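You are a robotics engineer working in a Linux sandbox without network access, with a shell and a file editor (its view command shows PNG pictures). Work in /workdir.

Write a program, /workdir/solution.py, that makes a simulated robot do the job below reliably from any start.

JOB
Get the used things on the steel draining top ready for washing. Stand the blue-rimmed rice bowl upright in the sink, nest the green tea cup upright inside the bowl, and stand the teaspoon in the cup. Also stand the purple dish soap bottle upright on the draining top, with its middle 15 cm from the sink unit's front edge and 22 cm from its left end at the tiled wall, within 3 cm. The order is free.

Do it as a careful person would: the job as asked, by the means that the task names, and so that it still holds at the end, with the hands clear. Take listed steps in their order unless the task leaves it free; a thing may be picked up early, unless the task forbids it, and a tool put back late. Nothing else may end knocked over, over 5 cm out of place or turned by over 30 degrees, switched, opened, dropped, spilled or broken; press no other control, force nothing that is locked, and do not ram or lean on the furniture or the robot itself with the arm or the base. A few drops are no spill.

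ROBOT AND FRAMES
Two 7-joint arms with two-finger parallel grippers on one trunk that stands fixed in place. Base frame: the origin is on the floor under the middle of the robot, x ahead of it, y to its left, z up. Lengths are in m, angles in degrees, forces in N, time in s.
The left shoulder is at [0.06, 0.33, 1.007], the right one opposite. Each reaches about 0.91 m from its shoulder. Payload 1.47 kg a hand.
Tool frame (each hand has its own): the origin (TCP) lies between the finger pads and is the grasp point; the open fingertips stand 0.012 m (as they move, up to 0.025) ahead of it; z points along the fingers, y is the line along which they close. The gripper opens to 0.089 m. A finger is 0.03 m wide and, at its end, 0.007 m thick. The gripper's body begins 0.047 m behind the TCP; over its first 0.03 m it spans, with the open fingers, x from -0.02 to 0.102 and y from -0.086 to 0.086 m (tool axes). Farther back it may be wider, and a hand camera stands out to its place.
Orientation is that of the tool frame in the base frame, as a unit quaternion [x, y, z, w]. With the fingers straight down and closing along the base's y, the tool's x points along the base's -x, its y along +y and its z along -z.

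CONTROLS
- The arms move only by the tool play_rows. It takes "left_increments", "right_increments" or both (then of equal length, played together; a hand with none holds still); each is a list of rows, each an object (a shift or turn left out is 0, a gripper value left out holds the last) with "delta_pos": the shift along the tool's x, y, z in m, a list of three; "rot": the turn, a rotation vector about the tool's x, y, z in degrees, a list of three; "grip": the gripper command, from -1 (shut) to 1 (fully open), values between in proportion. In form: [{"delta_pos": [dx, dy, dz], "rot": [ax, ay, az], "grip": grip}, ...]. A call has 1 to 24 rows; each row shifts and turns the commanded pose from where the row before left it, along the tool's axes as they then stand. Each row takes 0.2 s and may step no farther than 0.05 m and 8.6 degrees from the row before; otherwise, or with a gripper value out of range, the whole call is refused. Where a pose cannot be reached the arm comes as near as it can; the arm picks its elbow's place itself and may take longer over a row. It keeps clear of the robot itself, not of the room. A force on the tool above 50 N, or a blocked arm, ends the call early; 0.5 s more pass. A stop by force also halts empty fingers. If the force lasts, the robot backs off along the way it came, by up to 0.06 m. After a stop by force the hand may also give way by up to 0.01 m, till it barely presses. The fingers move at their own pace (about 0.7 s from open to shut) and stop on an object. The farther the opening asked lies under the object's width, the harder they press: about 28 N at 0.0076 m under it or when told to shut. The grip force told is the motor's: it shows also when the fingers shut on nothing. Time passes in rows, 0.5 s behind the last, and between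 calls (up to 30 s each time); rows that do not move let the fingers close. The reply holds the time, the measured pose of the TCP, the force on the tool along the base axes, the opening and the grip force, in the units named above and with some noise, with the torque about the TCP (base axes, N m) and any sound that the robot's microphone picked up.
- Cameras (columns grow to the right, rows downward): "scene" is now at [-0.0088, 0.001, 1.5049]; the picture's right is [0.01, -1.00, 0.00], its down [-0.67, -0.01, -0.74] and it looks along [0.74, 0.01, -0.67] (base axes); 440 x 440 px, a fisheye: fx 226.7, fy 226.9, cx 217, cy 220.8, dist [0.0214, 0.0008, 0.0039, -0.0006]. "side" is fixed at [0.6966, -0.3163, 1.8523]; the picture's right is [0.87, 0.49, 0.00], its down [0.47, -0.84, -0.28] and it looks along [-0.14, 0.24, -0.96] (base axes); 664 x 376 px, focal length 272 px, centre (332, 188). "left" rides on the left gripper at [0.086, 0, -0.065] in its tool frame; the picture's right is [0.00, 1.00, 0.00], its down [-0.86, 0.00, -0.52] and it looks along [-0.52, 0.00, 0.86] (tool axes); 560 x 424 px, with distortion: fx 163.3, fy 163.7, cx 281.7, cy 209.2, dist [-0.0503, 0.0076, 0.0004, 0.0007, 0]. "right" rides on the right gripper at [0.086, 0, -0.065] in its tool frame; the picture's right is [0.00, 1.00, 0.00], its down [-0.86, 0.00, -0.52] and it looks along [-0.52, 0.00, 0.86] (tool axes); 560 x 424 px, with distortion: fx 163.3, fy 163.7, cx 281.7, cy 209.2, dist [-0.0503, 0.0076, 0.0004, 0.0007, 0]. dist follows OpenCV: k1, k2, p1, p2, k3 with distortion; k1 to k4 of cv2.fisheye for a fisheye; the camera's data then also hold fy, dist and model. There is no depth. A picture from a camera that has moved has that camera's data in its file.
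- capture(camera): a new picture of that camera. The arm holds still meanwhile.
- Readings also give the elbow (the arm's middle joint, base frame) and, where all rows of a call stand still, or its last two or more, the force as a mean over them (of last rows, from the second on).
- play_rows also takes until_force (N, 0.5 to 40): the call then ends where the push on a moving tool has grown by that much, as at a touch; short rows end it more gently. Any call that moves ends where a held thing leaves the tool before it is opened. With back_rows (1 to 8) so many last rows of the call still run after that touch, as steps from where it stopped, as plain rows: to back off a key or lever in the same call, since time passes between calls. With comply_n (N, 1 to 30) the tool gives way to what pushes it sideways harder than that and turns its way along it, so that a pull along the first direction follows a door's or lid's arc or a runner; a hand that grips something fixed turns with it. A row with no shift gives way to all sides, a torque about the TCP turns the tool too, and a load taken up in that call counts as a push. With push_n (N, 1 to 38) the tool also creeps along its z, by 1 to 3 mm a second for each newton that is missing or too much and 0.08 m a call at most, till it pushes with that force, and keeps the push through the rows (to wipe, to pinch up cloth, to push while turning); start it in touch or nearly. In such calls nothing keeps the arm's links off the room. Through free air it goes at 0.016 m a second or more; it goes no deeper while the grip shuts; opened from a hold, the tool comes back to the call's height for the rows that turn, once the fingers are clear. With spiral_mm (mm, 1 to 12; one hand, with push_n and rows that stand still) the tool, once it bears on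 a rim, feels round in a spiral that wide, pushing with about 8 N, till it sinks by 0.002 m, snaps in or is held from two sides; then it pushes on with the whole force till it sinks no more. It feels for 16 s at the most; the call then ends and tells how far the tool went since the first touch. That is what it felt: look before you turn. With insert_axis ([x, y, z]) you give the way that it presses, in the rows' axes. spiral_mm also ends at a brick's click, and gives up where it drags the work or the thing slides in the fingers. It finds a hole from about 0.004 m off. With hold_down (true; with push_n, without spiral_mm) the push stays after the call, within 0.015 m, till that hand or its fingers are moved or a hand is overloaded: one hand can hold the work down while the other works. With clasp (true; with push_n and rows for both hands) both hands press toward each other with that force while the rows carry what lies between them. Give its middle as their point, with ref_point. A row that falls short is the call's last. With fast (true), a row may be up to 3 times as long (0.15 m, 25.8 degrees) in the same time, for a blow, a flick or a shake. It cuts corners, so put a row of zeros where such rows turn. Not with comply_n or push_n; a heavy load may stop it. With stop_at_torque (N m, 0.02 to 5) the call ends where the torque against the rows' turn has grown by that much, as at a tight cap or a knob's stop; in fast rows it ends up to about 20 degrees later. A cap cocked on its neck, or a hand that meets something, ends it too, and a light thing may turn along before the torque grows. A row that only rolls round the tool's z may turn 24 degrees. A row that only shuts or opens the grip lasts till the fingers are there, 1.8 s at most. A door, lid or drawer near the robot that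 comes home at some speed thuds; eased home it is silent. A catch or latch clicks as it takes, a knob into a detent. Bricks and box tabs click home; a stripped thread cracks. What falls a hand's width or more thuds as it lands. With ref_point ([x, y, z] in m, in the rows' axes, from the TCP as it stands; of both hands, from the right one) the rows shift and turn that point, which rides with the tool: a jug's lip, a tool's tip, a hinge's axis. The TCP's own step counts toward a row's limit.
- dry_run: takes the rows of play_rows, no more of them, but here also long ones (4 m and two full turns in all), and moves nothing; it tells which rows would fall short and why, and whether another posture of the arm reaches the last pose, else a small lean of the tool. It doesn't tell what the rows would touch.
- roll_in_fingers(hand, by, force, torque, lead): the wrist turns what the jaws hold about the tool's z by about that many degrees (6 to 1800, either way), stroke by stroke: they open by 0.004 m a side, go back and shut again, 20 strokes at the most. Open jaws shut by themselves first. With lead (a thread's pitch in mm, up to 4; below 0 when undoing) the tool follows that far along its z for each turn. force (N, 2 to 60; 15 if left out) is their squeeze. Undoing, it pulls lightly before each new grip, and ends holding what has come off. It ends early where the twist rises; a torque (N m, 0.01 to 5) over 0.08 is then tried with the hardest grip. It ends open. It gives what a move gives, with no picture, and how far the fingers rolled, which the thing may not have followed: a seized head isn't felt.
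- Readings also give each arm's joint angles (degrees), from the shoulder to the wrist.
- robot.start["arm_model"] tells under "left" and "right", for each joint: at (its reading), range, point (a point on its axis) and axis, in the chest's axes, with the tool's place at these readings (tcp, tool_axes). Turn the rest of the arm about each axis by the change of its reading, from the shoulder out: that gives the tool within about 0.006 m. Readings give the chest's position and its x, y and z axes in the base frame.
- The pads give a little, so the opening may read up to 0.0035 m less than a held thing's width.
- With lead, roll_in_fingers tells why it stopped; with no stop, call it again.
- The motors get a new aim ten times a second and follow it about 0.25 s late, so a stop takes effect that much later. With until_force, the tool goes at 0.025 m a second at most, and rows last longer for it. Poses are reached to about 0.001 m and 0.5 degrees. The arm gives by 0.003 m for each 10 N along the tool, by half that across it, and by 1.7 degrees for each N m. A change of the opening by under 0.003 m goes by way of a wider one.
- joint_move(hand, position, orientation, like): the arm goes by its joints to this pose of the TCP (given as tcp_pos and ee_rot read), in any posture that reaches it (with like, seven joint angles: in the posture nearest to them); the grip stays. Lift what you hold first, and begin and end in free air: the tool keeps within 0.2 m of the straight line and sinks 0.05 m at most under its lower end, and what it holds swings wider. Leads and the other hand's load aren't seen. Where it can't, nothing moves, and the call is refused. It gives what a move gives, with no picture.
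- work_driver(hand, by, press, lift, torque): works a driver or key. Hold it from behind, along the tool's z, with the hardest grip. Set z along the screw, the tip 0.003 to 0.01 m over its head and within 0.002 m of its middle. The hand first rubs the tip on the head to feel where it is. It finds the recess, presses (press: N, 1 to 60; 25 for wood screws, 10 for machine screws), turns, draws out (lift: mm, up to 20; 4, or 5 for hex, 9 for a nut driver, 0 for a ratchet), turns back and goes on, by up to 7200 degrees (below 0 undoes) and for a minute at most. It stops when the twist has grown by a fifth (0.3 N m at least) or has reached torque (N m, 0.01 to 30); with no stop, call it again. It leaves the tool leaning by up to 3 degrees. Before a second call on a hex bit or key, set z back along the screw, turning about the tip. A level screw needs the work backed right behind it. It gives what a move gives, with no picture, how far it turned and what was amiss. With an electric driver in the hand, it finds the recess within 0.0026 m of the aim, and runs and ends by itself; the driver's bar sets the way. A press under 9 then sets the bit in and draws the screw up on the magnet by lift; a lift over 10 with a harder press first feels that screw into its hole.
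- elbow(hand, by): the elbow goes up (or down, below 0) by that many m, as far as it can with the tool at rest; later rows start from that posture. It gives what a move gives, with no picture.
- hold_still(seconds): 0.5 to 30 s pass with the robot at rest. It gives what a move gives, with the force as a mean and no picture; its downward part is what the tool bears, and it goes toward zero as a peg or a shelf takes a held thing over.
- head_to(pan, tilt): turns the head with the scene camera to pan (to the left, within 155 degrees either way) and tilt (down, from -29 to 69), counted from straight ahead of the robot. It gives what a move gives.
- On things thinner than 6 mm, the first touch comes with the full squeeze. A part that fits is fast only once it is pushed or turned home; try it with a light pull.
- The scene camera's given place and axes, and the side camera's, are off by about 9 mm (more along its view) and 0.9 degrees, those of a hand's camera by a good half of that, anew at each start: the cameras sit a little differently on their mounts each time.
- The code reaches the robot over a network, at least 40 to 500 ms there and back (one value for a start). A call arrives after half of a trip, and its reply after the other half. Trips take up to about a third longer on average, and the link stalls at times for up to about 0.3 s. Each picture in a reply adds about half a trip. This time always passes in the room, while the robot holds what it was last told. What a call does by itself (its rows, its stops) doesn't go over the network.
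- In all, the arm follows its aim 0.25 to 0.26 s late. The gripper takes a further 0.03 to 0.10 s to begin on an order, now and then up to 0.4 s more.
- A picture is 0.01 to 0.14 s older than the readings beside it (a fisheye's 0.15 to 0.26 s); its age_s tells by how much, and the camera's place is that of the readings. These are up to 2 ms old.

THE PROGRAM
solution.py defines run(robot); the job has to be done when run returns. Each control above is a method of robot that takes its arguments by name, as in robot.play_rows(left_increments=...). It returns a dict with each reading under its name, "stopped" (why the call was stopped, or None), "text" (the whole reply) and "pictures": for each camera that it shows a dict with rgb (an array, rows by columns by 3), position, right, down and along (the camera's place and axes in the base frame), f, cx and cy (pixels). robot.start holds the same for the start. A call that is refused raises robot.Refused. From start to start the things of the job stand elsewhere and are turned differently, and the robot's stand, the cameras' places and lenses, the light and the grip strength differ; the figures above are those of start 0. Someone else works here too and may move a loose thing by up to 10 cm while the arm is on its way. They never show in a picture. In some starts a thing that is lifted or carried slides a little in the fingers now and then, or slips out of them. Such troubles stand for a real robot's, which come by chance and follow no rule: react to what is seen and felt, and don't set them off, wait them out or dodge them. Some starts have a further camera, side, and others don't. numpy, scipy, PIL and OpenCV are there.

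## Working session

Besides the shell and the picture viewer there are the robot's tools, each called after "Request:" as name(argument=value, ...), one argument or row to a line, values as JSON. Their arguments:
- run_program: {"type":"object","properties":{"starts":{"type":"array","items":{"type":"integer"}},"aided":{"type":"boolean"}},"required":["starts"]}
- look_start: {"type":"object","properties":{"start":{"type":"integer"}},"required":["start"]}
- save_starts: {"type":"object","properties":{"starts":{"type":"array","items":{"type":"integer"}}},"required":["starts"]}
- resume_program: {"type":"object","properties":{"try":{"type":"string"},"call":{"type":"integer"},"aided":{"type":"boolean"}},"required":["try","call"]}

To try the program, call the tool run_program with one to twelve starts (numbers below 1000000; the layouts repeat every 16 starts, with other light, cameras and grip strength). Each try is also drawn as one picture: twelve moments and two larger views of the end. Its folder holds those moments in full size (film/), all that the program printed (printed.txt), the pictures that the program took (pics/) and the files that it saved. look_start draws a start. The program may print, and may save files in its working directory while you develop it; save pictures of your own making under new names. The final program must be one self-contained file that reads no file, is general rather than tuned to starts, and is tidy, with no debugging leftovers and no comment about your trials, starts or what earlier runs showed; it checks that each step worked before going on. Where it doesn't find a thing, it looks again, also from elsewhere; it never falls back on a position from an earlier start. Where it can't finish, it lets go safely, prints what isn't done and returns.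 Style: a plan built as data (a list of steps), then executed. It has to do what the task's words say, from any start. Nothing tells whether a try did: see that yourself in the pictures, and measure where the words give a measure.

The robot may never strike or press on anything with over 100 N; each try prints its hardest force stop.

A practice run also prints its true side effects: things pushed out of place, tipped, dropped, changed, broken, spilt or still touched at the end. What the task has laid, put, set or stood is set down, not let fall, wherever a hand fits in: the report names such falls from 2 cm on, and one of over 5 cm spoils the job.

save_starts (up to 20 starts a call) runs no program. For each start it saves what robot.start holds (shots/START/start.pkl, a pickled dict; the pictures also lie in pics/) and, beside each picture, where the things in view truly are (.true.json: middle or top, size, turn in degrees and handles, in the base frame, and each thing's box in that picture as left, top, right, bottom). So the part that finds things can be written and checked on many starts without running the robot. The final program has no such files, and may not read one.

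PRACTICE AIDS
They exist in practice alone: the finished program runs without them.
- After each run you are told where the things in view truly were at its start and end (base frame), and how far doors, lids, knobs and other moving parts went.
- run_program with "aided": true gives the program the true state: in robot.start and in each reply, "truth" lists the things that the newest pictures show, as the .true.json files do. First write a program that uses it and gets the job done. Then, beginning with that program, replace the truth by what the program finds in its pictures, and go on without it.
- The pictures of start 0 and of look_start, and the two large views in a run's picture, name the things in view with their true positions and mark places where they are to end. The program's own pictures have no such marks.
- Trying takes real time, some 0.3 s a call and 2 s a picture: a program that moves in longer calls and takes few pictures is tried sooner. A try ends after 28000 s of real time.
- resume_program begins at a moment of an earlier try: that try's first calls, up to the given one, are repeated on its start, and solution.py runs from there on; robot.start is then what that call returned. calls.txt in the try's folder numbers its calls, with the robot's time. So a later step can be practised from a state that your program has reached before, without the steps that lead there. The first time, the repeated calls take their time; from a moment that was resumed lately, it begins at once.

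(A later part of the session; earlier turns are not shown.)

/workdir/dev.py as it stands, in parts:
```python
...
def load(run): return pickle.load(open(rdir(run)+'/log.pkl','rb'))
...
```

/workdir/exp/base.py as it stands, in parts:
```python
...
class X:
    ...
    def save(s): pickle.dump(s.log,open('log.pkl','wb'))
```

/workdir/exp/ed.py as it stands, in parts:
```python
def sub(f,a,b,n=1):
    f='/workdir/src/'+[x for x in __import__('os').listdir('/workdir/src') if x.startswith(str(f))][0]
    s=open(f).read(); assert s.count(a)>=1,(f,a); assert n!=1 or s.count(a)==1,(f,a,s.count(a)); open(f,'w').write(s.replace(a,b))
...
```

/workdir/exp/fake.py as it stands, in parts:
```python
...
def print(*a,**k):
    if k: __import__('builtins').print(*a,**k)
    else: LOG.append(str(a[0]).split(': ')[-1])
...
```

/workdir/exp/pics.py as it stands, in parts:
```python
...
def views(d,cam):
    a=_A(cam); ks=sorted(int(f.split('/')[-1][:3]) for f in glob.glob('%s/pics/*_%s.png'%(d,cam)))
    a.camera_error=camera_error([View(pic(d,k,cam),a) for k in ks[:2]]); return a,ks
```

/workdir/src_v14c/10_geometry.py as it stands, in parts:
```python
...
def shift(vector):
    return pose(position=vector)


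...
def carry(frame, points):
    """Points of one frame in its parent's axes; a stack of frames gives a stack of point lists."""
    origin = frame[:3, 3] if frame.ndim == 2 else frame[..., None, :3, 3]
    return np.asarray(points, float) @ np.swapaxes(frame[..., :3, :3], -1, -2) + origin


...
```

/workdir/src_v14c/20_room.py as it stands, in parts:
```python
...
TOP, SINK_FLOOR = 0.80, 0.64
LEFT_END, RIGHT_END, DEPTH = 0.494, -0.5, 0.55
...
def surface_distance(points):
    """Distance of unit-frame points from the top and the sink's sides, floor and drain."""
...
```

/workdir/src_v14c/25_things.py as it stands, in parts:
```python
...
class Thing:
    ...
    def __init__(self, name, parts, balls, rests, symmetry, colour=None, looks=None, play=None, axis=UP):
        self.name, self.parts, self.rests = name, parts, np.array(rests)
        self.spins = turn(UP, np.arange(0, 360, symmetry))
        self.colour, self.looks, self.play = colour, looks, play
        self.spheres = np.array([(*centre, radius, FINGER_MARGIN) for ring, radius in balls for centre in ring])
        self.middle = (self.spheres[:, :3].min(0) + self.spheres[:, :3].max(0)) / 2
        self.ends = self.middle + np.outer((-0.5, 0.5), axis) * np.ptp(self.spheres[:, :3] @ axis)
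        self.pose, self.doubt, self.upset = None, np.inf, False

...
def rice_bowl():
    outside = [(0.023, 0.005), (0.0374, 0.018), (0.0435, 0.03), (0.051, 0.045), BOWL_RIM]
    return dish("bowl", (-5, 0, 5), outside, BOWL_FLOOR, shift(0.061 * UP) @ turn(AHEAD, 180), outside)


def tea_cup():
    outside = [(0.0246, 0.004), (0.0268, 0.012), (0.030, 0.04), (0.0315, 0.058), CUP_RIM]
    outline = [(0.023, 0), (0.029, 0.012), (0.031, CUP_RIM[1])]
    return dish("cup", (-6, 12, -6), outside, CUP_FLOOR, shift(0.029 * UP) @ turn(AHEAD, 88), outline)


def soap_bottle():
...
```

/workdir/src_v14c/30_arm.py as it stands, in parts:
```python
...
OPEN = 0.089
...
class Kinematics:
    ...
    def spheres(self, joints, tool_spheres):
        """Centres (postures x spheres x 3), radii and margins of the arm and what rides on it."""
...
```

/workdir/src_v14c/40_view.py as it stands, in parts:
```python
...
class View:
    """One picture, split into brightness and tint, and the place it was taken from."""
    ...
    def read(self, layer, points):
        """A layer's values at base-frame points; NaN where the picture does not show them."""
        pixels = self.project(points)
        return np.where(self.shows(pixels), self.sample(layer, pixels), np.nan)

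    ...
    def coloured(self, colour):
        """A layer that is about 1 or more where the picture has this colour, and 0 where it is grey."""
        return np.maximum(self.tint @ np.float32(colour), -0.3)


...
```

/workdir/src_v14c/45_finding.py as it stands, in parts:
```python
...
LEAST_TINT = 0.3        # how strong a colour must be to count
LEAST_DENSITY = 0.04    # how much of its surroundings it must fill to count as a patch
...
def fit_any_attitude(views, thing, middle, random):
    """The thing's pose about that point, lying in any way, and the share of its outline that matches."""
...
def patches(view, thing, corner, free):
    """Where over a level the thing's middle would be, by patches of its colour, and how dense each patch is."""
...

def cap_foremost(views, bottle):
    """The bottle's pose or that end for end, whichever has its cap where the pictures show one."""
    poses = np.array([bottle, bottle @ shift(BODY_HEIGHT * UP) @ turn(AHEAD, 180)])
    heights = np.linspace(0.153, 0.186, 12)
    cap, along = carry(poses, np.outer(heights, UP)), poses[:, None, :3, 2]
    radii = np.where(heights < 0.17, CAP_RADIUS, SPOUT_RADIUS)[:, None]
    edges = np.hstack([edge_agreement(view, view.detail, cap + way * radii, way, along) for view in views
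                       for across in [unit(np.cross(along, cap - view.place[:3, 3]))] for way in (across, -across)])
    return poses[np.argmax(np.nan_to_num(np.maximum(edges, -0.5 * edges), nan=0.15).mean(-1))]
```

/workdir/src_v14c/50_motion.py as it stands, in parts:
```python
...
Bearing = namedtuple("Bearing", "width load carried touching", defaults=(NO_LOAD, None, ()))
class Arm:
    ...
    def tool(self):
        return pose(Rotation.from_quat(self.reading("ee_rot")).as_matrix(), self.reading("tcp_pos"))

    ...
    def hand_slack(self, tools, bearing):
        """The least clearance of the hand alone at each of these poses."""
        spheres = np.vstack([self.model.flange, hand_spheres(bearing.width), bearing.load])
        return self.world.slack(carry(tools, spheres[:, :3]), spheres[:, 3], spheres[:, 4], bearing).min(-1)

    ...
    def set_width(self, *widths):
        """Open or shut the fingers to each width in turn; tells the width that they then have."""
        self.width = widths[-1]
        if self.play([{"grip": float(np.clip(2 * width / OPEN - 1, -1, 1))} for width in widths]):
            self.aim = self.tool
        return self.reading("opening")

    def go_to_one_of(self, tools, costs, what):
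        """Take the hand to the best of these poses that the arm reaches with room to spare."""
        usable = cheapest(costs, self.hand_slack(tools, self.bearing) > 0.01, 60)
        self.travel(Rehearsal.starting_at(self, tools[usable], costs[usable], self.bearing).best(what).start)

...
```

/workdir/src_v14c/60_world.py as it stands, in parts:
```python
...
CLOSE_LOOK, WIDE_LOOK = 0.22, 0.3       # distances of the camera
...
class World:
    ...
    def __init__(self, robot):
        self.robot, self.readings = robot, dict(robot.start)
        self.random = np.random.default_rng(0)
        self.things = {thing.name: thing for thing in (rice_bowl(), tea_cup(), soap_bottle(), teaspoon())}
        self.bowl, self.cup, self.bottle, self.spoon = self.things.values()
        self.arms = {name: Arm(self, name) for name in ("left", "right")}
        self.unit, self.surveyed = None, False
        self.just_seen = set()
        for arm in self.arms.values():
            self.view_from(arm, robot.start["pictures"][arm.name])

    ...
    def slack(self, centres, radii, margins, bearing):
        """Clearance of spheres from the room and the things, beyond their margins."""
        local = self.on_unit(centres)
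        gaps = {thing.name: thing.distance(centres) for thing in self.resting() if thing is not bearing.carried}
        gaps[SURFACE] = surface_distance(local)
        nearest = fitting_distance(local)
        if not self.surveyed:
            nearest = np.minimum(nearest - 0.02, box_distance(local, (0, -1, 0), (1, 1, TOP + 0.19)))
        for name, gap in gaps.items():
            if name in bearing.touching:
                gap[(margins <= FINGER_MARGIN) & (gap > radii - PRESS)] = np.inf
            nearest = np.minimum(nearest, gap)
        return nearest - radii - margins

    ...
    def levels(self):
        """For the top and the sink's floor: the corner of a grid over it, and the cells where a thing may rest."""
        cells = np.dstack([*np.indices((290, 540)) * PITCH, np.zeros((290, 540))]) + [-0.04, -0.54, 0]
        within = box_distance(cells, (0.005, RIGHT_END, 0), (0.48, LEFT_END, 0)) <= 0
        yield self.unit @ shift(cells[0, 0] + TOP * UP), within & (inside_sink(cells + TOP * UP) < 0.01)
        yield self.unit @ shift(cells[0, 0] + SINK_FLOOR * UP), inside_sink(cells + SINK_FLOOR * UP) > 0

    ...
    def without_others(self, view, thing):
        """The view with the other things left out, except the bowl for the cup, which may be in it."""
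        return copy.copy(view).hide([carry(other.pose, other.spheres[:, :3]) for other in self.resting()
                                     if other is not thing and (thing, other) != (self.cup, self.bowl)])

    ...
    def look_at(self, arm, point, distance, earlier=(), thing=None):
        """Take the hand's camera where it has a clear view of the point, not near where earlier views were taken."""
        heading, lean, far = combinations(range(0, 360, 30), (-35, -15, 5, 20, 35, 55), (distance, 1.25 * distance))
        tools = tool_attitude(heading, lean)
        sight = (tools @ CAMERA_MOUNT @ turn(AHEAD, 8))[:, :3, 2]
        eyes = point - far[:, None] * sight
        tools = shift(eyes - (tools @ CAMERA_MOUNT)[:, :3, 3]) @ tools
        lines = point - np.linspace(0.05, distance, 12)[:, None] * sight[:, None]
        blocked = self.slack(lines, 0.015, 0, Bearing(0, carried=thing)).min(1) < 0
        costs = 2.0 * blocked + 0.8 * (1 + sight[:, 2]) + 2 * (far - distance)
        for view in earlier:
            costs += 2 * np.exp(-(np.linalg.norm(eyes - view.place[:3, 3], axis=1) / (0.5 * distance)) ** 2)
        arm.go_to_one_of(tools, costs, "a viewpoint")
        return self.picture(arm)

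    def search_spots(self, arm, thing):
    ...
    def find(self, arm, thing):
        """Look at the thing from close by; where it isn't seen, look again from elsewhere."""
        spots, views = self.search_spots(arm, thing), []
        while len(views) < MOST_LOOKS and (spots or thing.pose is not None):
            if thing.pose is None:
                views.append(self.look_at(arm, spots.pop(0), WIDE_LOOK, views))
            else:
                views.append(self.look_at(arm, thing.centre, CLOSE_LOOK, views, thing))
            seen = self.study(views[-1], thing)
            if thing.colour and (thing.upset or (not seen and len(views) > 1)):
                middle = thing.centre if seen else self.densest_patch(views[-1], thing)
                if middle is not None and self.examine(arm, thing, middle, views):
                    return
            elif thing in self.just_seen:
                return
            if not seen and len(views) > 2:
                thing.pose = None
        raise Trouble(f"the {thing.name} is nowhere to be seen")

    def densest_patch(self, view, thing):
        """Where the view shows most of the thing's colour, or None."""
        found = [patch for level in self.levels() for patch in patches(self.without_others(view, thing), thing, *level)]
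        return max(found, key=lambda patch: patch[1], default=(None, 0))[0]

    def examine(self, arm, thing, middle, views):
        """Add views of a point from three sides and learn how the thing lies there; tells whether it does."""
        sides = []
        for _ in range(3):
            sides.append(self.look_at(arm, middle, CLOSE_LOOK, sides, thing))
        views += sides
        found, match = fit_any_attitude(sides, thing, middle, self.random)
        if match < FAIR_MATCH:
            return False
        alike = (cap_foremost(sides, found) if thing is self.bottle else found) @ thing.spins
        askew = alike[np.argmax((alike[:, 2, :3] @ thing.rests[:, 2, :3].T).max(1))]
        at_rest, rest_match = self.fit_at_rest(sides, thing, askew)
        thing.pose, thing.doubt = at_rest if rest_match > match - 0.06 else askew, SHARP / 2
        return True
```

View /workdir/runs/033_start3012/film.png

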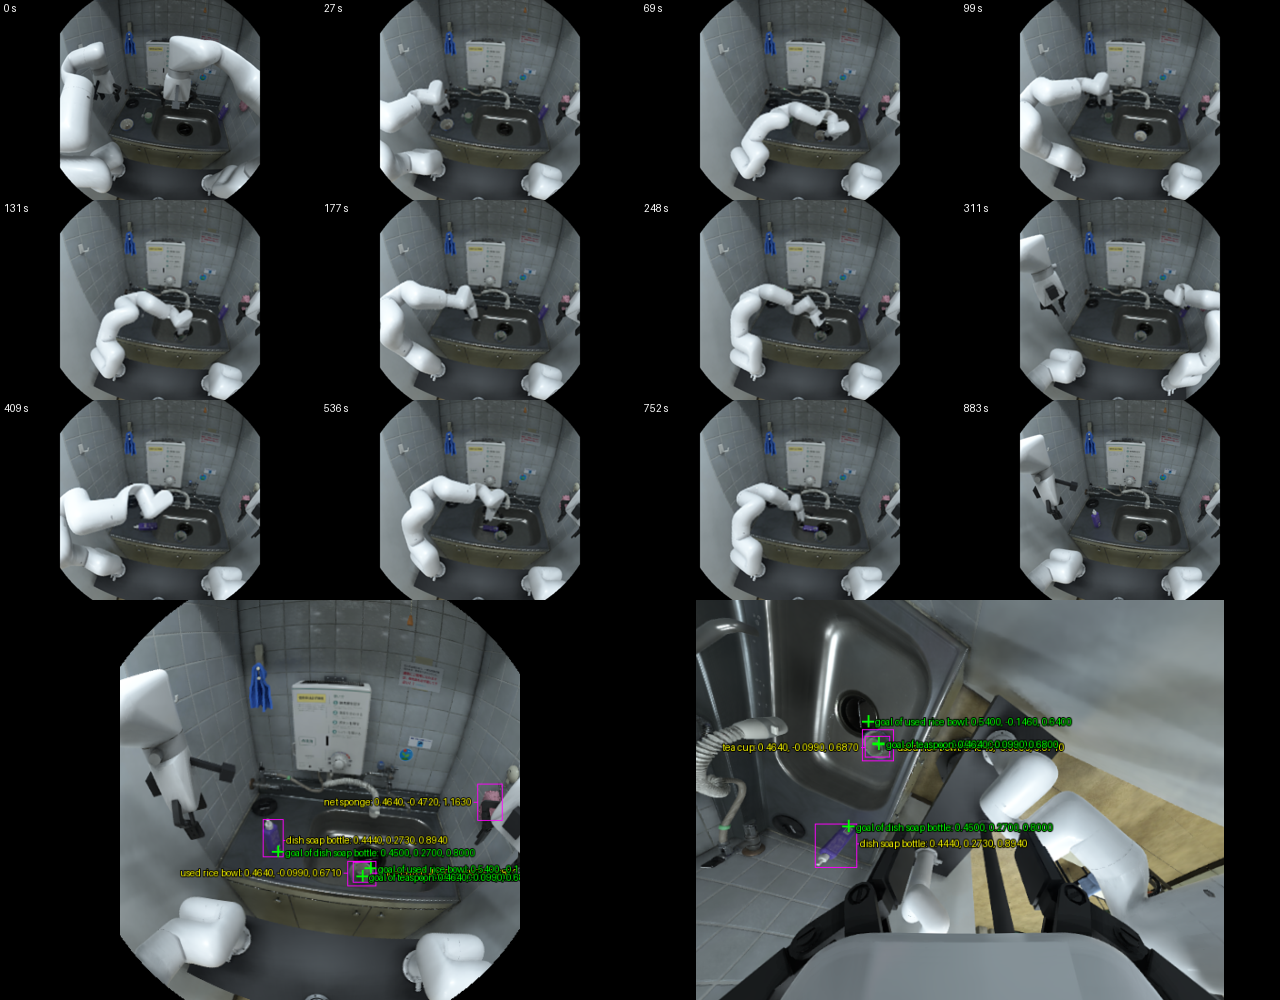

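```bash
cd /workdir && sed -n '175,424p' runs/033_start3012/calls.txt | cut -c1-130 | grep -v 'hold_still' | awk 'NR%1==0' | head -130; ls runs/033_start3012/pics | wc -l; cat exp/replay.py | head -70
```

```text
175 321.1 s capture
176 323.2 s joint_move
178 324.5 s capture
179 326.9 s joint_move
180 329.2 s joint_move
181 331.4 s joint_move
183 332.7 s capture
184 335.2 s joint_move
186 336.5 s capture
187 367.4 s play_rows
188 370.3 s joint_move
189 372.9 s joint_move
190 374.0 s joint_move
192 375.4 s capture
193 380.2 s play_rows
195 381.5 s capture
196 383.5 s play_rows
197 384.6 s play_rows
199 385.9 s capture
200 388.4 s play_rows
201 391.0 s play_rows
202 394.1 s play_rows
203 398.6 s play_rows
204 400.3 s play_rows
205 401.8 s play_rows
206 404.3 s joint_move
207 406.2 s joint_move
208 408.3 s joint_move
210 409.5 s capture
211 412.3 s joint_move
213 413.6 s capture
214 416.6 s joint_move
215 419.2 s joint_move
217 420.5 s capture
218 423.0 s joint_move
220 424.3 s capture
221 440.4 s joint_move
222 442.8 s joint_move
224 444.0 s capture
225 448.1 s joint_move
227 449.4 s capture
228 452.0 s joint_move
230 453.2 s capture
231 456.5 s joint_move
232 458.8 s joint_move
233 460.8 s joint_move
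235 462.1 s capture
236 476.6 s joint_move
237 478.6 s joint_move
239 480.0 s capture
240 482.8 s joint_move
242 484.1 s capture
243 487.1 s joint_move
245 488.4 s capture
246 491.4 s joint_move
248 492.7 s capture
249 508.3 s joint_move
250 510.3 s joint_move
252 511.6 s capture
253 514.1 s joint_move
254 515.2 s joint_move
256 516.5 s capture
257 520.4 s joint_move
258 522.9 s joint_move
260 524.1 s capture
261 529.0 s joint_move
263 530.2 s capture
264 533.2 s joint_move
265 536.4 s joint_move
267 537.7 s capture
268 540.8 s joint_move
270 542.2 s capture
271 556.8 s play_rows
272 560.1 s joint_move
273 561.5 s joint_move
275 562.7 s capture
276 567.4 s play_rows
278 568.7 s capture
279 569.9 s play_rows
280 571.5 s play_rows
281 573.8 s joint_move
283 575.1 s capture
284 576.5 s joint_move
286 577.9 s capture
287 580.0 s joint_move
289 581.3 s capture
290 584.3 s joint_move
291 587.0 s joint_move
293 588.3 s capture
294 605.9 s play_rows
295 608.2 s joint_move
296 611.0 s joint_move
298 612.3 s capture
299 617.2 s play_rows
301 618.5 s capture
302 620.6 s play_rows
303 621.6 s play_rows
305 622.9 s capture
306 625.4 s play_rows
307 626.9 s play_rows
308 628.4 s play_rows
309 630.2 s joint_move
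311 631.5 s capture
312 633.0 s joint_move
314 634.3 s capture
315 636.2 s joint_move
317 637.5 s capture
318 640.5 s joint_move
319 643.1 s joint_move
321 644.4 s capture
322 673.7 s play_rows
323 676.2 s joint_move
324 678.2 s joint_move
325 680.3 s joint_move
327 681.6 s capture
328 686.4 s play_rows
330 687.7 s capture
331 689.8 s play_rows
332 690.8 s play_rows
334 692.1 s capture
335 694.8 s play_rows
336 696.3 s play_rows
337 697.8 s play_rows
338 699.1 s joint_move
340 700.4 s capture
341 702.1 s joint_move
343 703.4 s capture
344 705.6 s joint_move
346 707.0 s capture
347 709.9 s joint_move
202
exec(open('/workdir/dev.py').read())
def world_at(run,i):
    L=load(run)
    class R:
        class Refused(Exception): pass
        start=L[0][2]
    w=World(R())
    for n,k,o in L[1:i+1]: w.readings.update(o)
    m=[m for m in marks(run) if m[0]<=i][-1]
    w.unit=m[1]; w.surveyed=True
    for n,t in w.things.items(): t.pose=m[2][n]
    for n,a in w.arms.items(): a.camera_error=m[3][n]; a.aim=a.tool
    return w
```

```bash
cd /workdir && ls runs/033_start3012/pics | grep png | tr '\n' ' '; sed -n '70,140p' exp/replay.py; cat show.sh; cat runs/033_start3012/pics/$(ls runs/033_start3012/pics | grep json | tail -1) | head -c 900
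```

```text
000_left.png 000_right.png 000_scene.png 000_side.png 005_right.png 010_left.png 014_left.png 018_left.png 023_left.png 028_left.png 033_left.png 042_left.png 047_left.png 056_left.png 061_left.png 066_left.png 071_left.png 075_left.png 083_left.png 088_left.png 096_left.png 099_left.png 104_left.png 112_left.png 118_left.png 123_left.png 129_left.png 133_left.png 140_left.png 147_left.png 155_left.png 162_left.png 166_left.png 175_left.png 180_left.png 185_right.png 190_right.png 194_right.png 198_right.png 207_right.png 210_right.png 216_right.png 219_right.png 226_right.png 229_right.png 233_right.png 246_left.png 249_left.png 253_left.png 256_left.png 261_left.png 264_left.png 267_left.png 272_left.png 277_left.png 280_left.png 283_left.png 286_left.png 291_left.png 295_left.png 299_left.png 302_left.png 307_left.png 310_left.png 315_left.png 319_left.png 324_left.png 327_left.png 330_left.png 334_left.png 340_left.png 343_left.png 347_left.png 353_left.png 356_left.png 359_left.png 364_left.png 371_left.png 374_left.png 378_left.png 384_left.png 387_left.png 390_left.png 395_left.png 402_left.png 405_left.png 409_left.png 415_left.png 418_left.png 421_left.png 425_left.png 432_left.png 435_left.png 439_left.png 445_left.png 449_left.png 458_left.png 461_left.png 464_left.png 467_left.png 471_left.png #!/bin/sh
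# short log of a run: show.sh N [pattern]
cat /workdir/runs/$(printf %03d ${1%_*})_start${1#*_}/dbg.txt | grep -E "${2:-TROUBLE|=====|hold|touch|!!|stopped|plan_pick|REFUSED|Error|END|unit}" | grep -v "changed by as much" | cut -c1-${3:-170}
{"position": [0.4408, 0.2049, 1.1026], "right": [-1.0, -0.0004, -0.0006], "down": [-0.0005, 0.8973, 0.4415], "along": [0.0003, 0.4415, -0.8973], "f": 163.3, "cx": 281.7, "cy": 209.2, "fy": 163.7, "dist": [-0.0503, 0.0076, 0.0004, 0.0007, 0], "model": "radial", "age_s": 0.067}
```

```bash
cd /workdir && python - <<'E'
from PIL import Image, ImageDraw
names="226_right 229_right 233_right 246_left 249_left 272_left 295_left 315_left 319_left 340_left 343_left 347_left 364_left 371_left 374_left 395_left 402_left 405_left 425_left 432_left 435_left 439_left 445_left 449_left".split()
W,H=280,212
im=Image.new('RGB',(W*6,H*4))
for i,n in enumerate(names):
    p=Image.open(f'runs/033_start3012/pics/{n}.png').resize((W,H))
    ImageDraw.Draw(p).text((3,3),n,fill=(255,255,0))
    im.paste(p,(i%6*W,i//6*H))
im.save('pics/t.png')
E
```

```text
(no output)
```

View /workdir/pics/t.png

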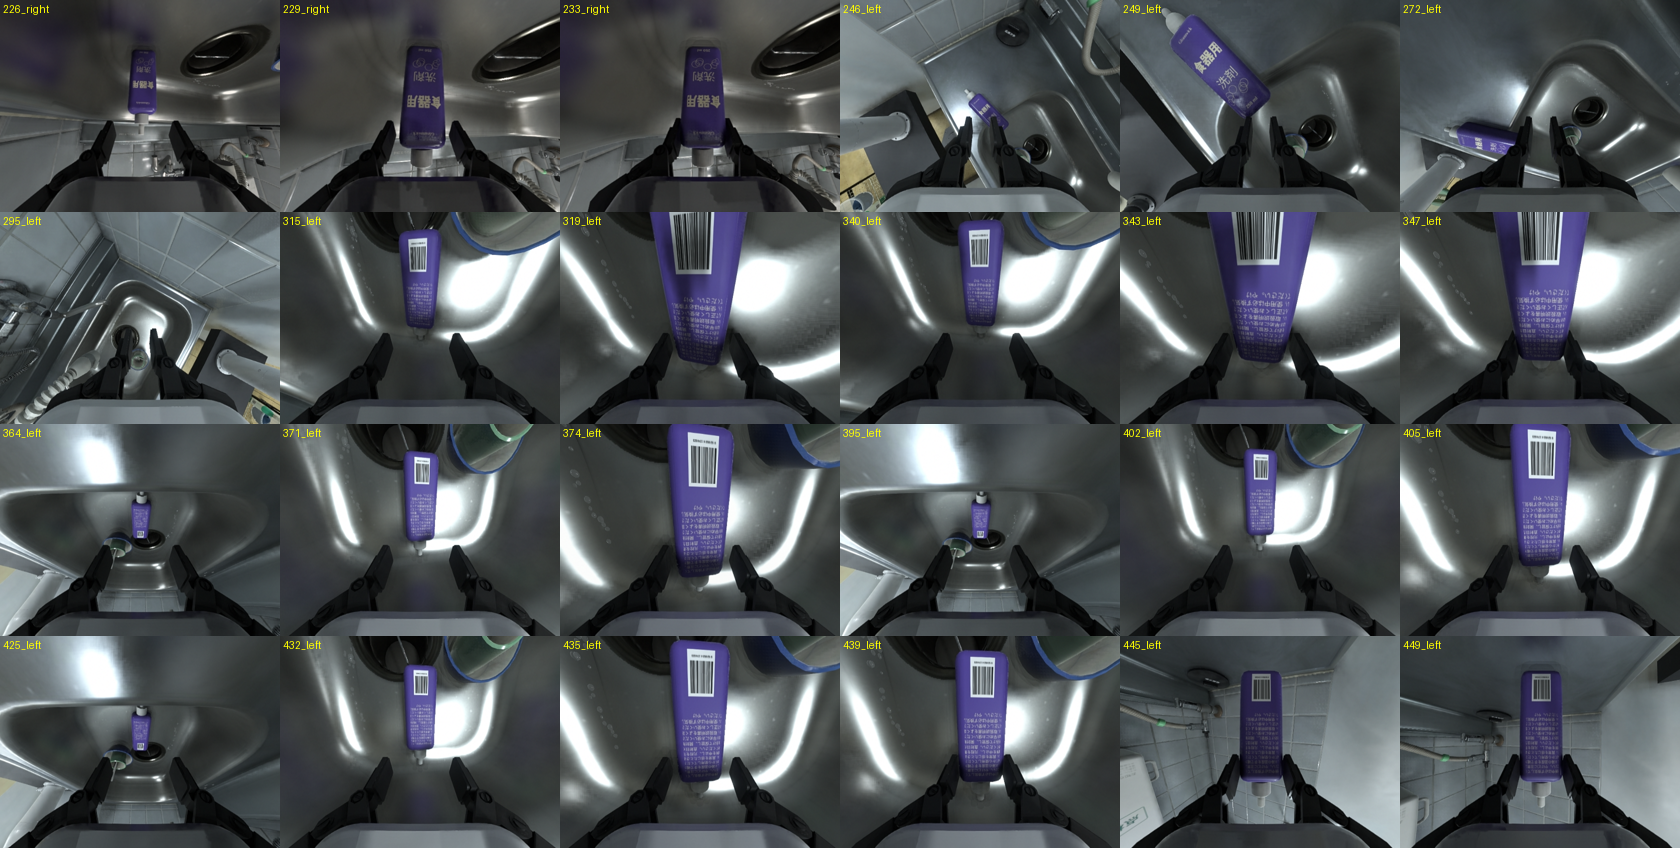

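```bash
cd /workdir && python - <<'E'
from PIL import Image, ImageDraw
import json
names="198_right 207_right 246_left 249_left 253_left 256_left 261_left 264_left 267_left 272_left 277_left 280_left 283_left 286_left 291_left 299_left".split()
W,H=392,297
im=Image.new('RGB',(W*4,H*4))
for i,n in enumerate(names):
    p=Image.open(f'runs/033_start3012/pics/{n}.png').resize((W,H))
    j=json.load(open(f'runs/033_start3012/pics/{n}.json'))
    print(n,j['position'],j['along'])
    ImageDraw.Draw(p).text((3,3),n,fill=(255,255,0))
    im.paste(p,(i%4*W,i//4*H))
im.save('pics/t.png')
E
sed -n '150,176p' runs/033_start3012/calls.txt | tr '\n' ';'
```

```text
198_right [0.6293, -0.4441, 1.0572] [0.1263, -0.4619, -0.8779]
207_right [0.5607, -0.3409, 0.9546] [-0.0968, 0.1655, -0.9814]
246_left [0.4213, 0.203, 1.1085] [0.0319, 0.0582, -0.9978]
249_left [0.4724, 0.1335, 0.9526] [-0.096, -0.1641, -0.9818]
253_left [0.3812, -0.024, 0.9488] [0.3628, 0.6249, -0.6912]
256_left [0.6135, 0.0385, 0.949] [-0.6254, 0.3594, -0.6926]
261_left [0.2961, 0.1224, 0.9489] [0.7218, 0.0054, -0.6921]
264_left [0.5766, 0.0446, 0.918] [-0.0012, 0.4439, -0.896]
267_left [0.4061, 0.1134, 0.925] [0.7228, 0.003, -0.6911]
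272_left [0.6502, 0.1563, 0.9707] [-0.3818, -0.2177, -0.8982]
277_left [0.5374, 0.3813, 1.0842] [-0.219, -0.3766, -0.9001]
280_left [0.4691, 0.1396, 0.9706] [-0.3811, -0.2217, -0.8976]
283_left [0.3941, -0.0396, 0.8827] [0.0002, 0.7222, -0.6917]
286_left [0.32, 0.0538, 0.9701] [0.3829, 0.2231, -0.8965]
291_left [0.5574, -0.1794, 0.9636] [-0.2218, 0.3856, -0.8956]
299_left [0.3293, 0.3932, 1.0354] [0.6218, -0.3594, -0.6959]
150 280.4 s capture;151 283.2 s joint_move;152 285.4 s joint_move;153 287.6 s joint_move;154 288.8 s hold_still;155 288.9 s capture;156 293.7 s play_rows;157 295.2 s joint_move;158 296.4 s hold_still;159 296.5 s capture;160 298.1 s play_rows;161 302.4 s play_rows;162 303.6 s hold_still;163 303.7 s capture;164 305.8 s play_rows;165 306.8 s play_rows;166 308.0 s hold_still;167 308.1 s capture;168 311.1 s play_rows;169 312.1 s play_rows;170 314.6 s play_rows;171 316.5 s play_rows;172 318.1 s play_rows;173 319.8 s joint_move;174 320.9 s hold_still;175 321.1 s capture;176 323.2 s joint_move;
```

View /workdir/pics/t.png

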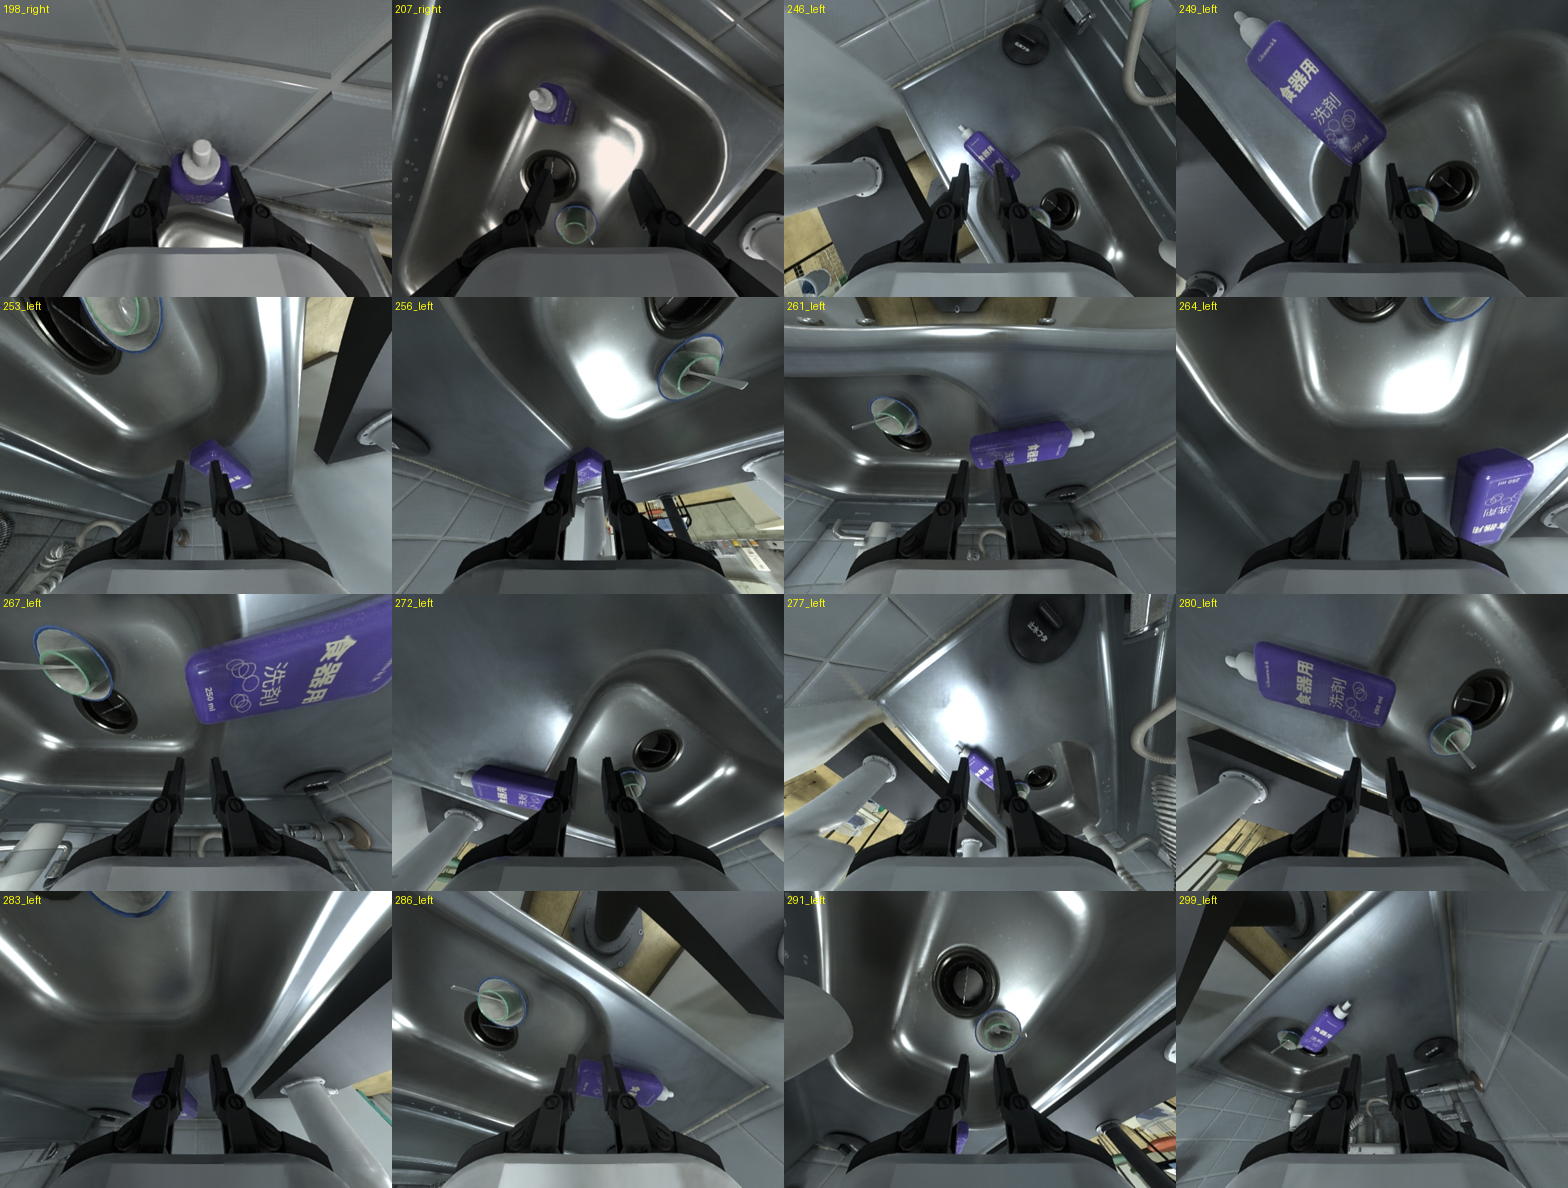

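```bash
cd /workdir && python - <<'E'
from PIL import Image, ImageDraw
import json
names="291_left 295_left 299_left 302_left 307_left 310_left".split()
W,H=560,424
im=Image.new('RGB',(W*3,H*2))
for i,n in enumerate(names):
    p=Image.open(f'runs/033_start3012/pics/{n}.png').resize((W,H))
    j=json.load(open(f'runs/033_start3012/pics/{n}.json'))
    print(n,j['position'],j['along'])
    ImageDraw.Draw(p).text((3,3),n,fill=(255,255,0))
    im.paste(p,(i%3*W,i//3*H))
im.save('pics/t.png')
E
cat dev.py | head -60; cat exp/drop.py
```

```text
291_left [0.5574, -0.1794, 0.9636] [-0.2218, 0.3856, -0.8956]
295_left [0.5533, -0.2815, 1.1659] [0.0319, -0.0588, -0.9977]
299_left [0.3293, 0.3932, 1.0354] [0.6218, -0.3594, -0.6959]
302_left [0.4887, 0.1246, 0.9295] [-0.0977, -0.1626, -0.9818]
307_left [0.482, -0.0567, 0.9257] [-0.0015, 0.7224, -0.6915]
310_left [0.3125, 0.1126, 0.9261] [0.719, 0.0012, -0.6951]
import sys,glob,pickle,json,time
import numpy as np
np.set_printoptions(precision=4,suppress=True,linewidth=200)
for f in sorted(glob.glob('/workdir/src/*.py')): exec(compile(open(f).read(),f,'exec'))
from tools import start,truth,save,project as proj0
def rdir(run): a,b=str(run).split('_') if '_' in str(run) else (run,'*'); return glob.glob(f'/workdir/runs/{int(a):03d}_start{b}')[0]
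def load(run): return pickle.load(open(rdir(run)+'/log.pkl','rb'))
def captures(L):
    st=dict(L[0][2]); out=[]
    for i,(n,k,o) in enumerate(L[1:],1):
        if n=='capture': out.append(dict(i=i,cam=k['camera'],pic=o['pictures'][k['camera']],st=dict(st),truth=o.get('truth')))
        elif n!='dry_run': st.update(o)
    return out
def sheet(ims,cols,scale=1):
    ims=[cv2.resize(i,None,fx=scale,fy=scale,interpolation=cv2.INTER_CUBIC if scale>1 else cv2.INTER_AREA) for i in ims]
    h=max(i.shape[0] for i in ims); w=max(i.shape[1] for i in ims)
    ims=[np.pad(i,((0,h-i.shape[0]),(0,w-i.shape[1]),(0,0))) for i in ims]
    while len(ims)%cols: ims.append(ims[0]*0)
    return np.vstack([np.hstack(ims[i:i+cols]) for i in range(0,len(ims),cols)])
class FA:
    def __init__(s,n): s.name=n; s.camera_error=np.eye(4)
    def reading(s,w): return s.st[f'{s.name}_{w}']
    tool=Arm.tool
def views_of(run,cal=None):
    C=captures(load(run)); A={n:FA(n) for n in ('left','right')}; V=[]
    if cal:
        for n,e in pickle.load(open(cal,'rb')).items(): A[n].camera_error=e
    for c in C:
        a=A.get(c['cam'])
        if c['cam']=='side': continue
        if a: a.st=c['st']
        V.append(View(c['pic'],a)); V[-1].rgb=c['pic']['rgb']; V[-1].c=c
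    return V
def draw3(v,im,P,col,s=1,closed=False,off=(0,0)):
    P=np.asarray(P,float)
    if closed: P=np.vstack([P,P[:1]])
    P=np.vstack([np.linspace(a,b,12 if len(P)<12 else 2) for a,b in zip(P,P[1:])])
    p=v.project(P); ok=((p>-30)&(p<v.size+30)).all(1); p=np.rint((p-off+.5)*s-.5).astype(int)
    for a,b,o,q in zip(p,p[1:],ok,ok[1:]):
        if o and q: cv2.line(im,tuple(map(int,a)),tuple(map(int,b)),col,1,cv2.LINE_AA)
def draw_box(v,im,lo,hi,U,col,s=1):
    c=carry(U,combinations(*zip(lo,hi)).T)
    for a in range(8):
        for b in (1,2,4):
            if not a&b: draw3(v,im,c[[a,a|b]],col,s)
def draw_cyl(v,im,a,b,r,U,col,s=1):
    a,b=carry(U,[a,b]); z=unit(b-a); x=unit(np.cross(z,(a+b)/2-v.place[:3,3])); R=np.transpose([x,np.cross(z,x),z])
    for e in (a,b): draw3(v,im,circle(r,0,24)@R.T+e,col,s,True)
    for sg in (-1,1): draw3(v,im,[a+sg*r*x,b+sg*r*x],col,s)
def _triangulate(V,obs):
    A=[];b=[]
    for k,u,w in obs:
        P=V[k].place; d=P[:3,:3]@V[k].rays([[u,w]])[0]; M=np.eye(3)-np.outer(d,d); A.append(M); b.append(M@P[:3,3])
    x=np.linalg.lstsq(np.vstack(A),np.concatenate(b),rcond=None)[0]
    return x,np.abs(np.vstack(A)@x-np.concatenate(b)).max()
def marks(run): return pickle.load(open(rdir(run)+'/marks.pkl','rb'))
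def shots(run):
    """call index -> view (with camera error, unit and believed poses after studying it)"""
    M={m[0]:m for m in marks(run)}; out={}; last=M[min(M)]
    for v in views_of(run):

# practice harness: each thing is let fall once, somewhere on its first carry
_DROP={}; _WHICH=('bowl','cup','spoon','bottle')
_play0=Arm.play
def _play(a,rows,**k):
    if a.held and not k and 'delta_pos' in rows[0] and a.held.name in _WHICH:
        if 'rng' not in _DROP: _DROP['rng']=np.random.default_rng(int(a.world.robot.start['pictures']['scene']['rgb'].sum()))
        left=_DROP.setdefault(a.held.name,_DROP['rng'].uniform(0.04,0.85 if a.held.name=='bottle' else 0.52))
        if left>0:
            for i,r in enumerate(rows):
                left-=np.linalg.norm(r['delta_pos'])
                if left<=0:
                    _DROP[a.held.name]=-1
                    w=min(a.reading('opening')+0.012,OPEN)
                    _play0(a,rows[:i]+[dict(r,grip=2*w/OPEN-1)]+rows[i+1:i+3]+[{}]*3); _play0(a,[{'grip':-1}])
                    dbg('DROPPED',a.held.name,_r(a.world.on_unit(a.tool[:3,3]),3)); return 'test drop'
            _DROP[a.held.name]=left
    return _play0(a,rows,**k)
Arm.play=_play
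```

View /workdir/pics/t.png

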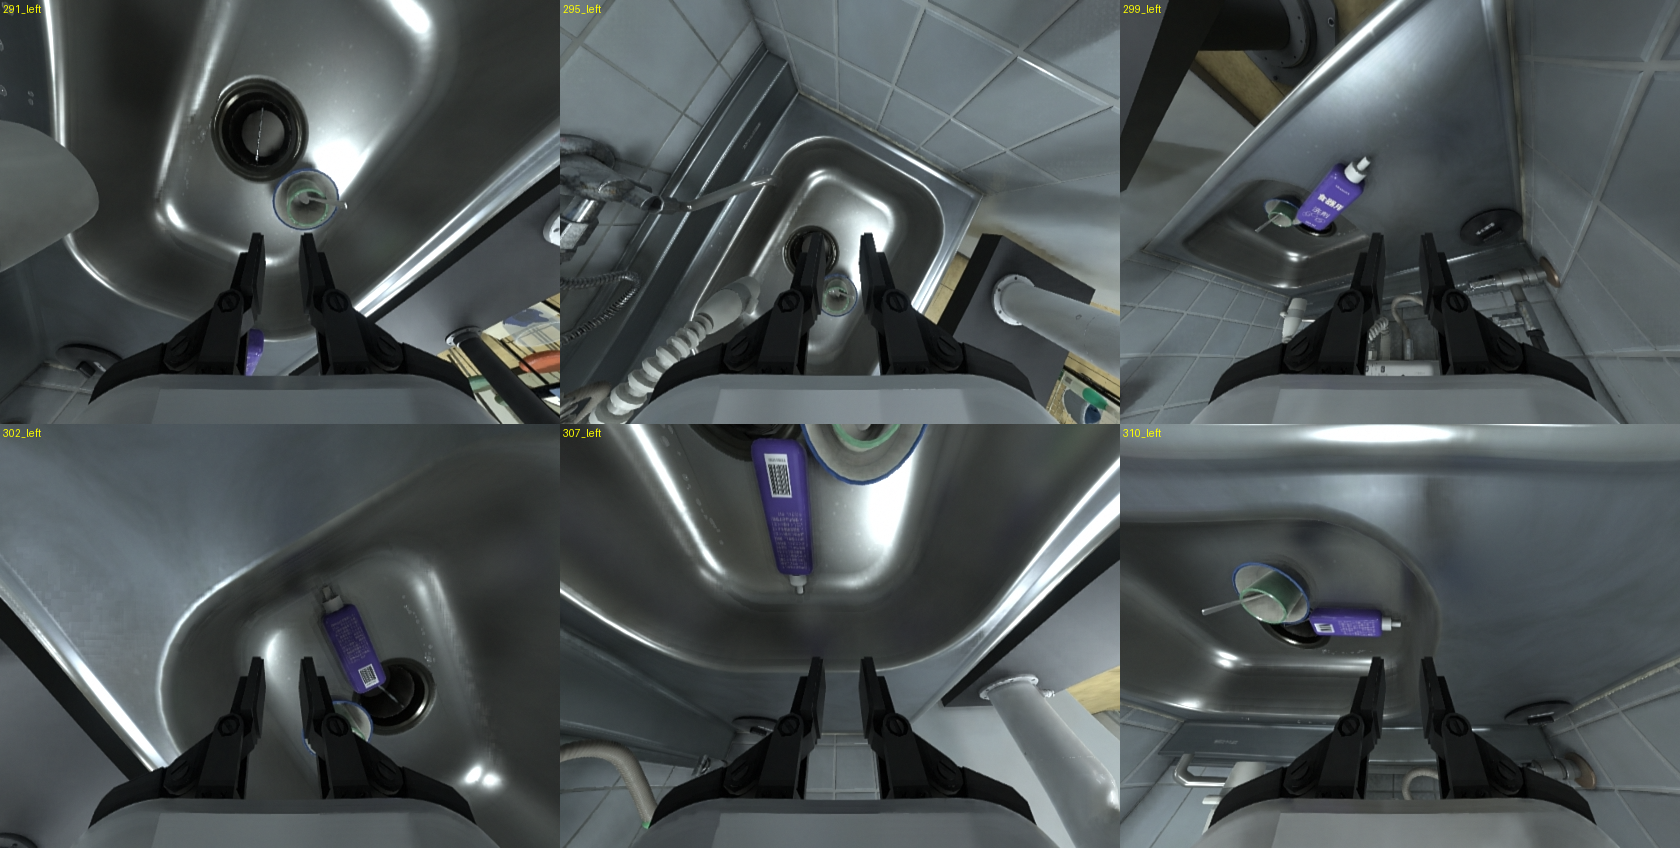

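```bash
cd /workdir && cat exp/ed.py && python - <<'E'
import sys; sys.path.insert(0,'exp')
from ed import *
sub(45,'''def cap_foremost(views, bottle):''','''def where_colour_meets(views, thing, cells, free):
    """The cell of a grid in space round which most views agree on the thing's colour; None if no two do."""
    votes = np.sum([view.read(view.coloured(thing.colour), cells) > 2 * LEAST_TINT for view in views], axis=0)
    density = ndimage.gaussian_filter(np.maximum(votes - 1.0, 0) * free, 2.5)
    return cells[np.unravel_index(np.argmax(density), density.shape)] if density.max() > LEAST_DENSITY / 2 else None


def cap_foremost(views, bottle):''')
sub(50,'''    def go_to_one_of(self, tools, costs, what):''','''    def open_wide(self):
        """Take the empty fingers out of the middle of the camera's picture, if there is room for that."""
        if self.width < OPEN and self.hand_slack(self.tool[None], Bearing(OPEN))[0] > 0.01:
            self.set_width(OPEN)

    def go_to_one_of(self, tools, costs, what):''')
sub(60,'''        self.unit, self.surveyed = None, False
''','''        self.unit, self.surveyed = None, False
        self.keep_out = []      # middle and radius of balls in which a thing may lie anyhow
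''')
sub(60,'''        for name, gap in gaps.items():
''','''        for middle, radius in self.keep_out:
            nearest = np.minimum(nearest, np.linalg.norm(centres - middle, axis=-1) - radius)
        for name, gap in gaps.items():
''')
sub(60,'''        arm.go_to_one_of(tools, costs, "a viewpoint")
''','''        arm.go_to_one_of(tools, costs, "a viewpoint")
        arm.open_wide()
''')
sub(60,'''                views.append(self.look_at(arm, thing.centre, CLOSE_LOOK, views, thing))
''','''                distance = WIDE_LOOK if thing.colour and thing.upset else CLOSE_LOOK
                views.append(self.look_at(arm, thing.centre, distance, views, thing))
''')
sub(60,'''else self.densest_patch(views[-1], thing)''','''else self.track_down(arm, thing, views)''')
sub(60,'''    def densest_patch(self, view, thing):
        """Where the view shows most of the thing's colour, or None."""
        found = [patch for level in self.levels() for patch in patches(self.without_others(view, thing), thing, *level)]
        return max(found, key=lambda patch: patch[1], default=(None, 0))[0]
''','''    def track_down(self, arm, thing, views):
        """Where the last view shows the thing's colour, look once more from above; tells where that is, or None."""
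        bare = self.without_others(views[-1], thing)
        found = [patch for level in self.levels() for patch in patches(bare, thing, *level)]
        if not found:
            return None
        x, y, z = max(found, key=lambda patch: patch[1])[0]
        views.append(self.look_at(arm, np.array([x, y, max(z, TOP)]), WIDE_LOOK, views, thing))
        cells = np.moveaxis(np.mgrid[0:0.48:0.01, RIGHT_END:LEFT_END:0.01, SINK_FLOOR:TOP + 0.15:0.01], 0, -1)
        return where_colour_meets([self.without_others(view, thing) for view in views], thing,
                                  carry(self.unit, cells), surface_distance(cells) > 0)
''')
sub(60,'''        sides = []
        for _ in range(3):
            sides.append(self.look_at(arm, middle, CLOSE_LOOK, sides, thing))
''','''        sides, self.keep_out = [], [(middle, thing.radius)]
        try:
            for _ in range(3):
                sides.append(self.look_at(arm, middle, CLOSE_LOOK, sides, thing))
        finally:
            self.keep_out = []
''')
sub(25,'''        self.ends = self.middle''','''        self.radius = np.linalg.norm(self.spheres[:, :3] - self.middle, axis=1).max()
        self.ends = self.middle''')
E
cat > /tmp/t1.py <<'E'
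exec(open('/workdir/dev.py').read())
from PIL import Image
class A:
    name='left'; camera_error=np.eye(4)
    def reading(s,w): return 0.024
def V(n):
    j=json.load(open(f'/workdir/runs/033_start3012/pics/{n}.json')); j['rgb']=np.array(Image.open(f'/workdir/runs/033_start3012/pics/{n}.png').convert('RGB'))
    return View(j,A())
U=shift([0.295,0,0]); b=soap_bottle(); print([t.radius for t in (b,tea_cup(),rice_bowl())])
cells = np.moveaxis(np.mgrid[0:0.48:0.01, RIGHT_END:LEFT_END:0.01, SINK_FLOOR:TOP + 0.15:0.01], 0, -1)
for ns in (['246_left','277_left'],['246_left','299_left'],['277_left','299_left'],['246_left','249_left'],['246_left','295_left'],['302_left','310_left'],['302_left','307_left']):
    t=time.time(); vs=[V(n) for n in ns]; m=where_colour_meets(vs,b,carry(U,cells),surface_distance(cells)>0); print(ns,m,round(time.time()-t,2))
vs=[V(n) for n in ['249_left','261_left','280_left']]
f,m=fit_any_attitude(vs,b,np.array([.41,.16,.82]),np.random.default_rng(0)); print(carry(f,b.middle),f[:3,2],m)
E
python /tmp/t1.py
```

```text
def sub(f,a,b,n=1):
    f='/workdir/src/'+[x for x in __import__('os').listdir('/workdir/src') if x.startswith(str(f))][0]
    s=open(f).read(); assert s.count(a)>=1,(f,a); assert n!=1 or s.count(a)==1,(f,a,s.count(a)); open(f,'w').write(s.replace(a,b))
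def between(f,a,b,new):
    """replace from the start of a up to (not including) b"""
    f='/workdir/src/'+[x for x in __import__('os').listdir('/workdir/src') if x.startswith(str(f))][0]
    s=open(f).read(); i=s.index(a); j=len(s) if b is None else s.index(b,i+1); open(f,'w').write(s[:i]+new+s[j:])
[np.float64(0.08971621926942752), np.float64(0.045325930768159634), np.float64(0.05975315891231191)]
['246_left', '277_left'] [0.435 0.22  0.83 ] 0.21
['246_left', '299_left'] [0.425 0.22  0.84 ] 0.18
['277_left', '299_left'] [0.435 0.2   0.83 ] 0.18
['246_left', '249_left'] [0.425 0.22  0.83 ] 0.17
['246_left', '295_left'] None 0.18
['302_left', '310_left'] [0.555 0.01  0.67 ] 0.17
['302_left', '307_left'] [0.555 0.01  0.68 ] 0.14
[0.4425 0.1635 0.8261] [ 0.2404 -0.9707  0.0024] 0.7078743961352657
```

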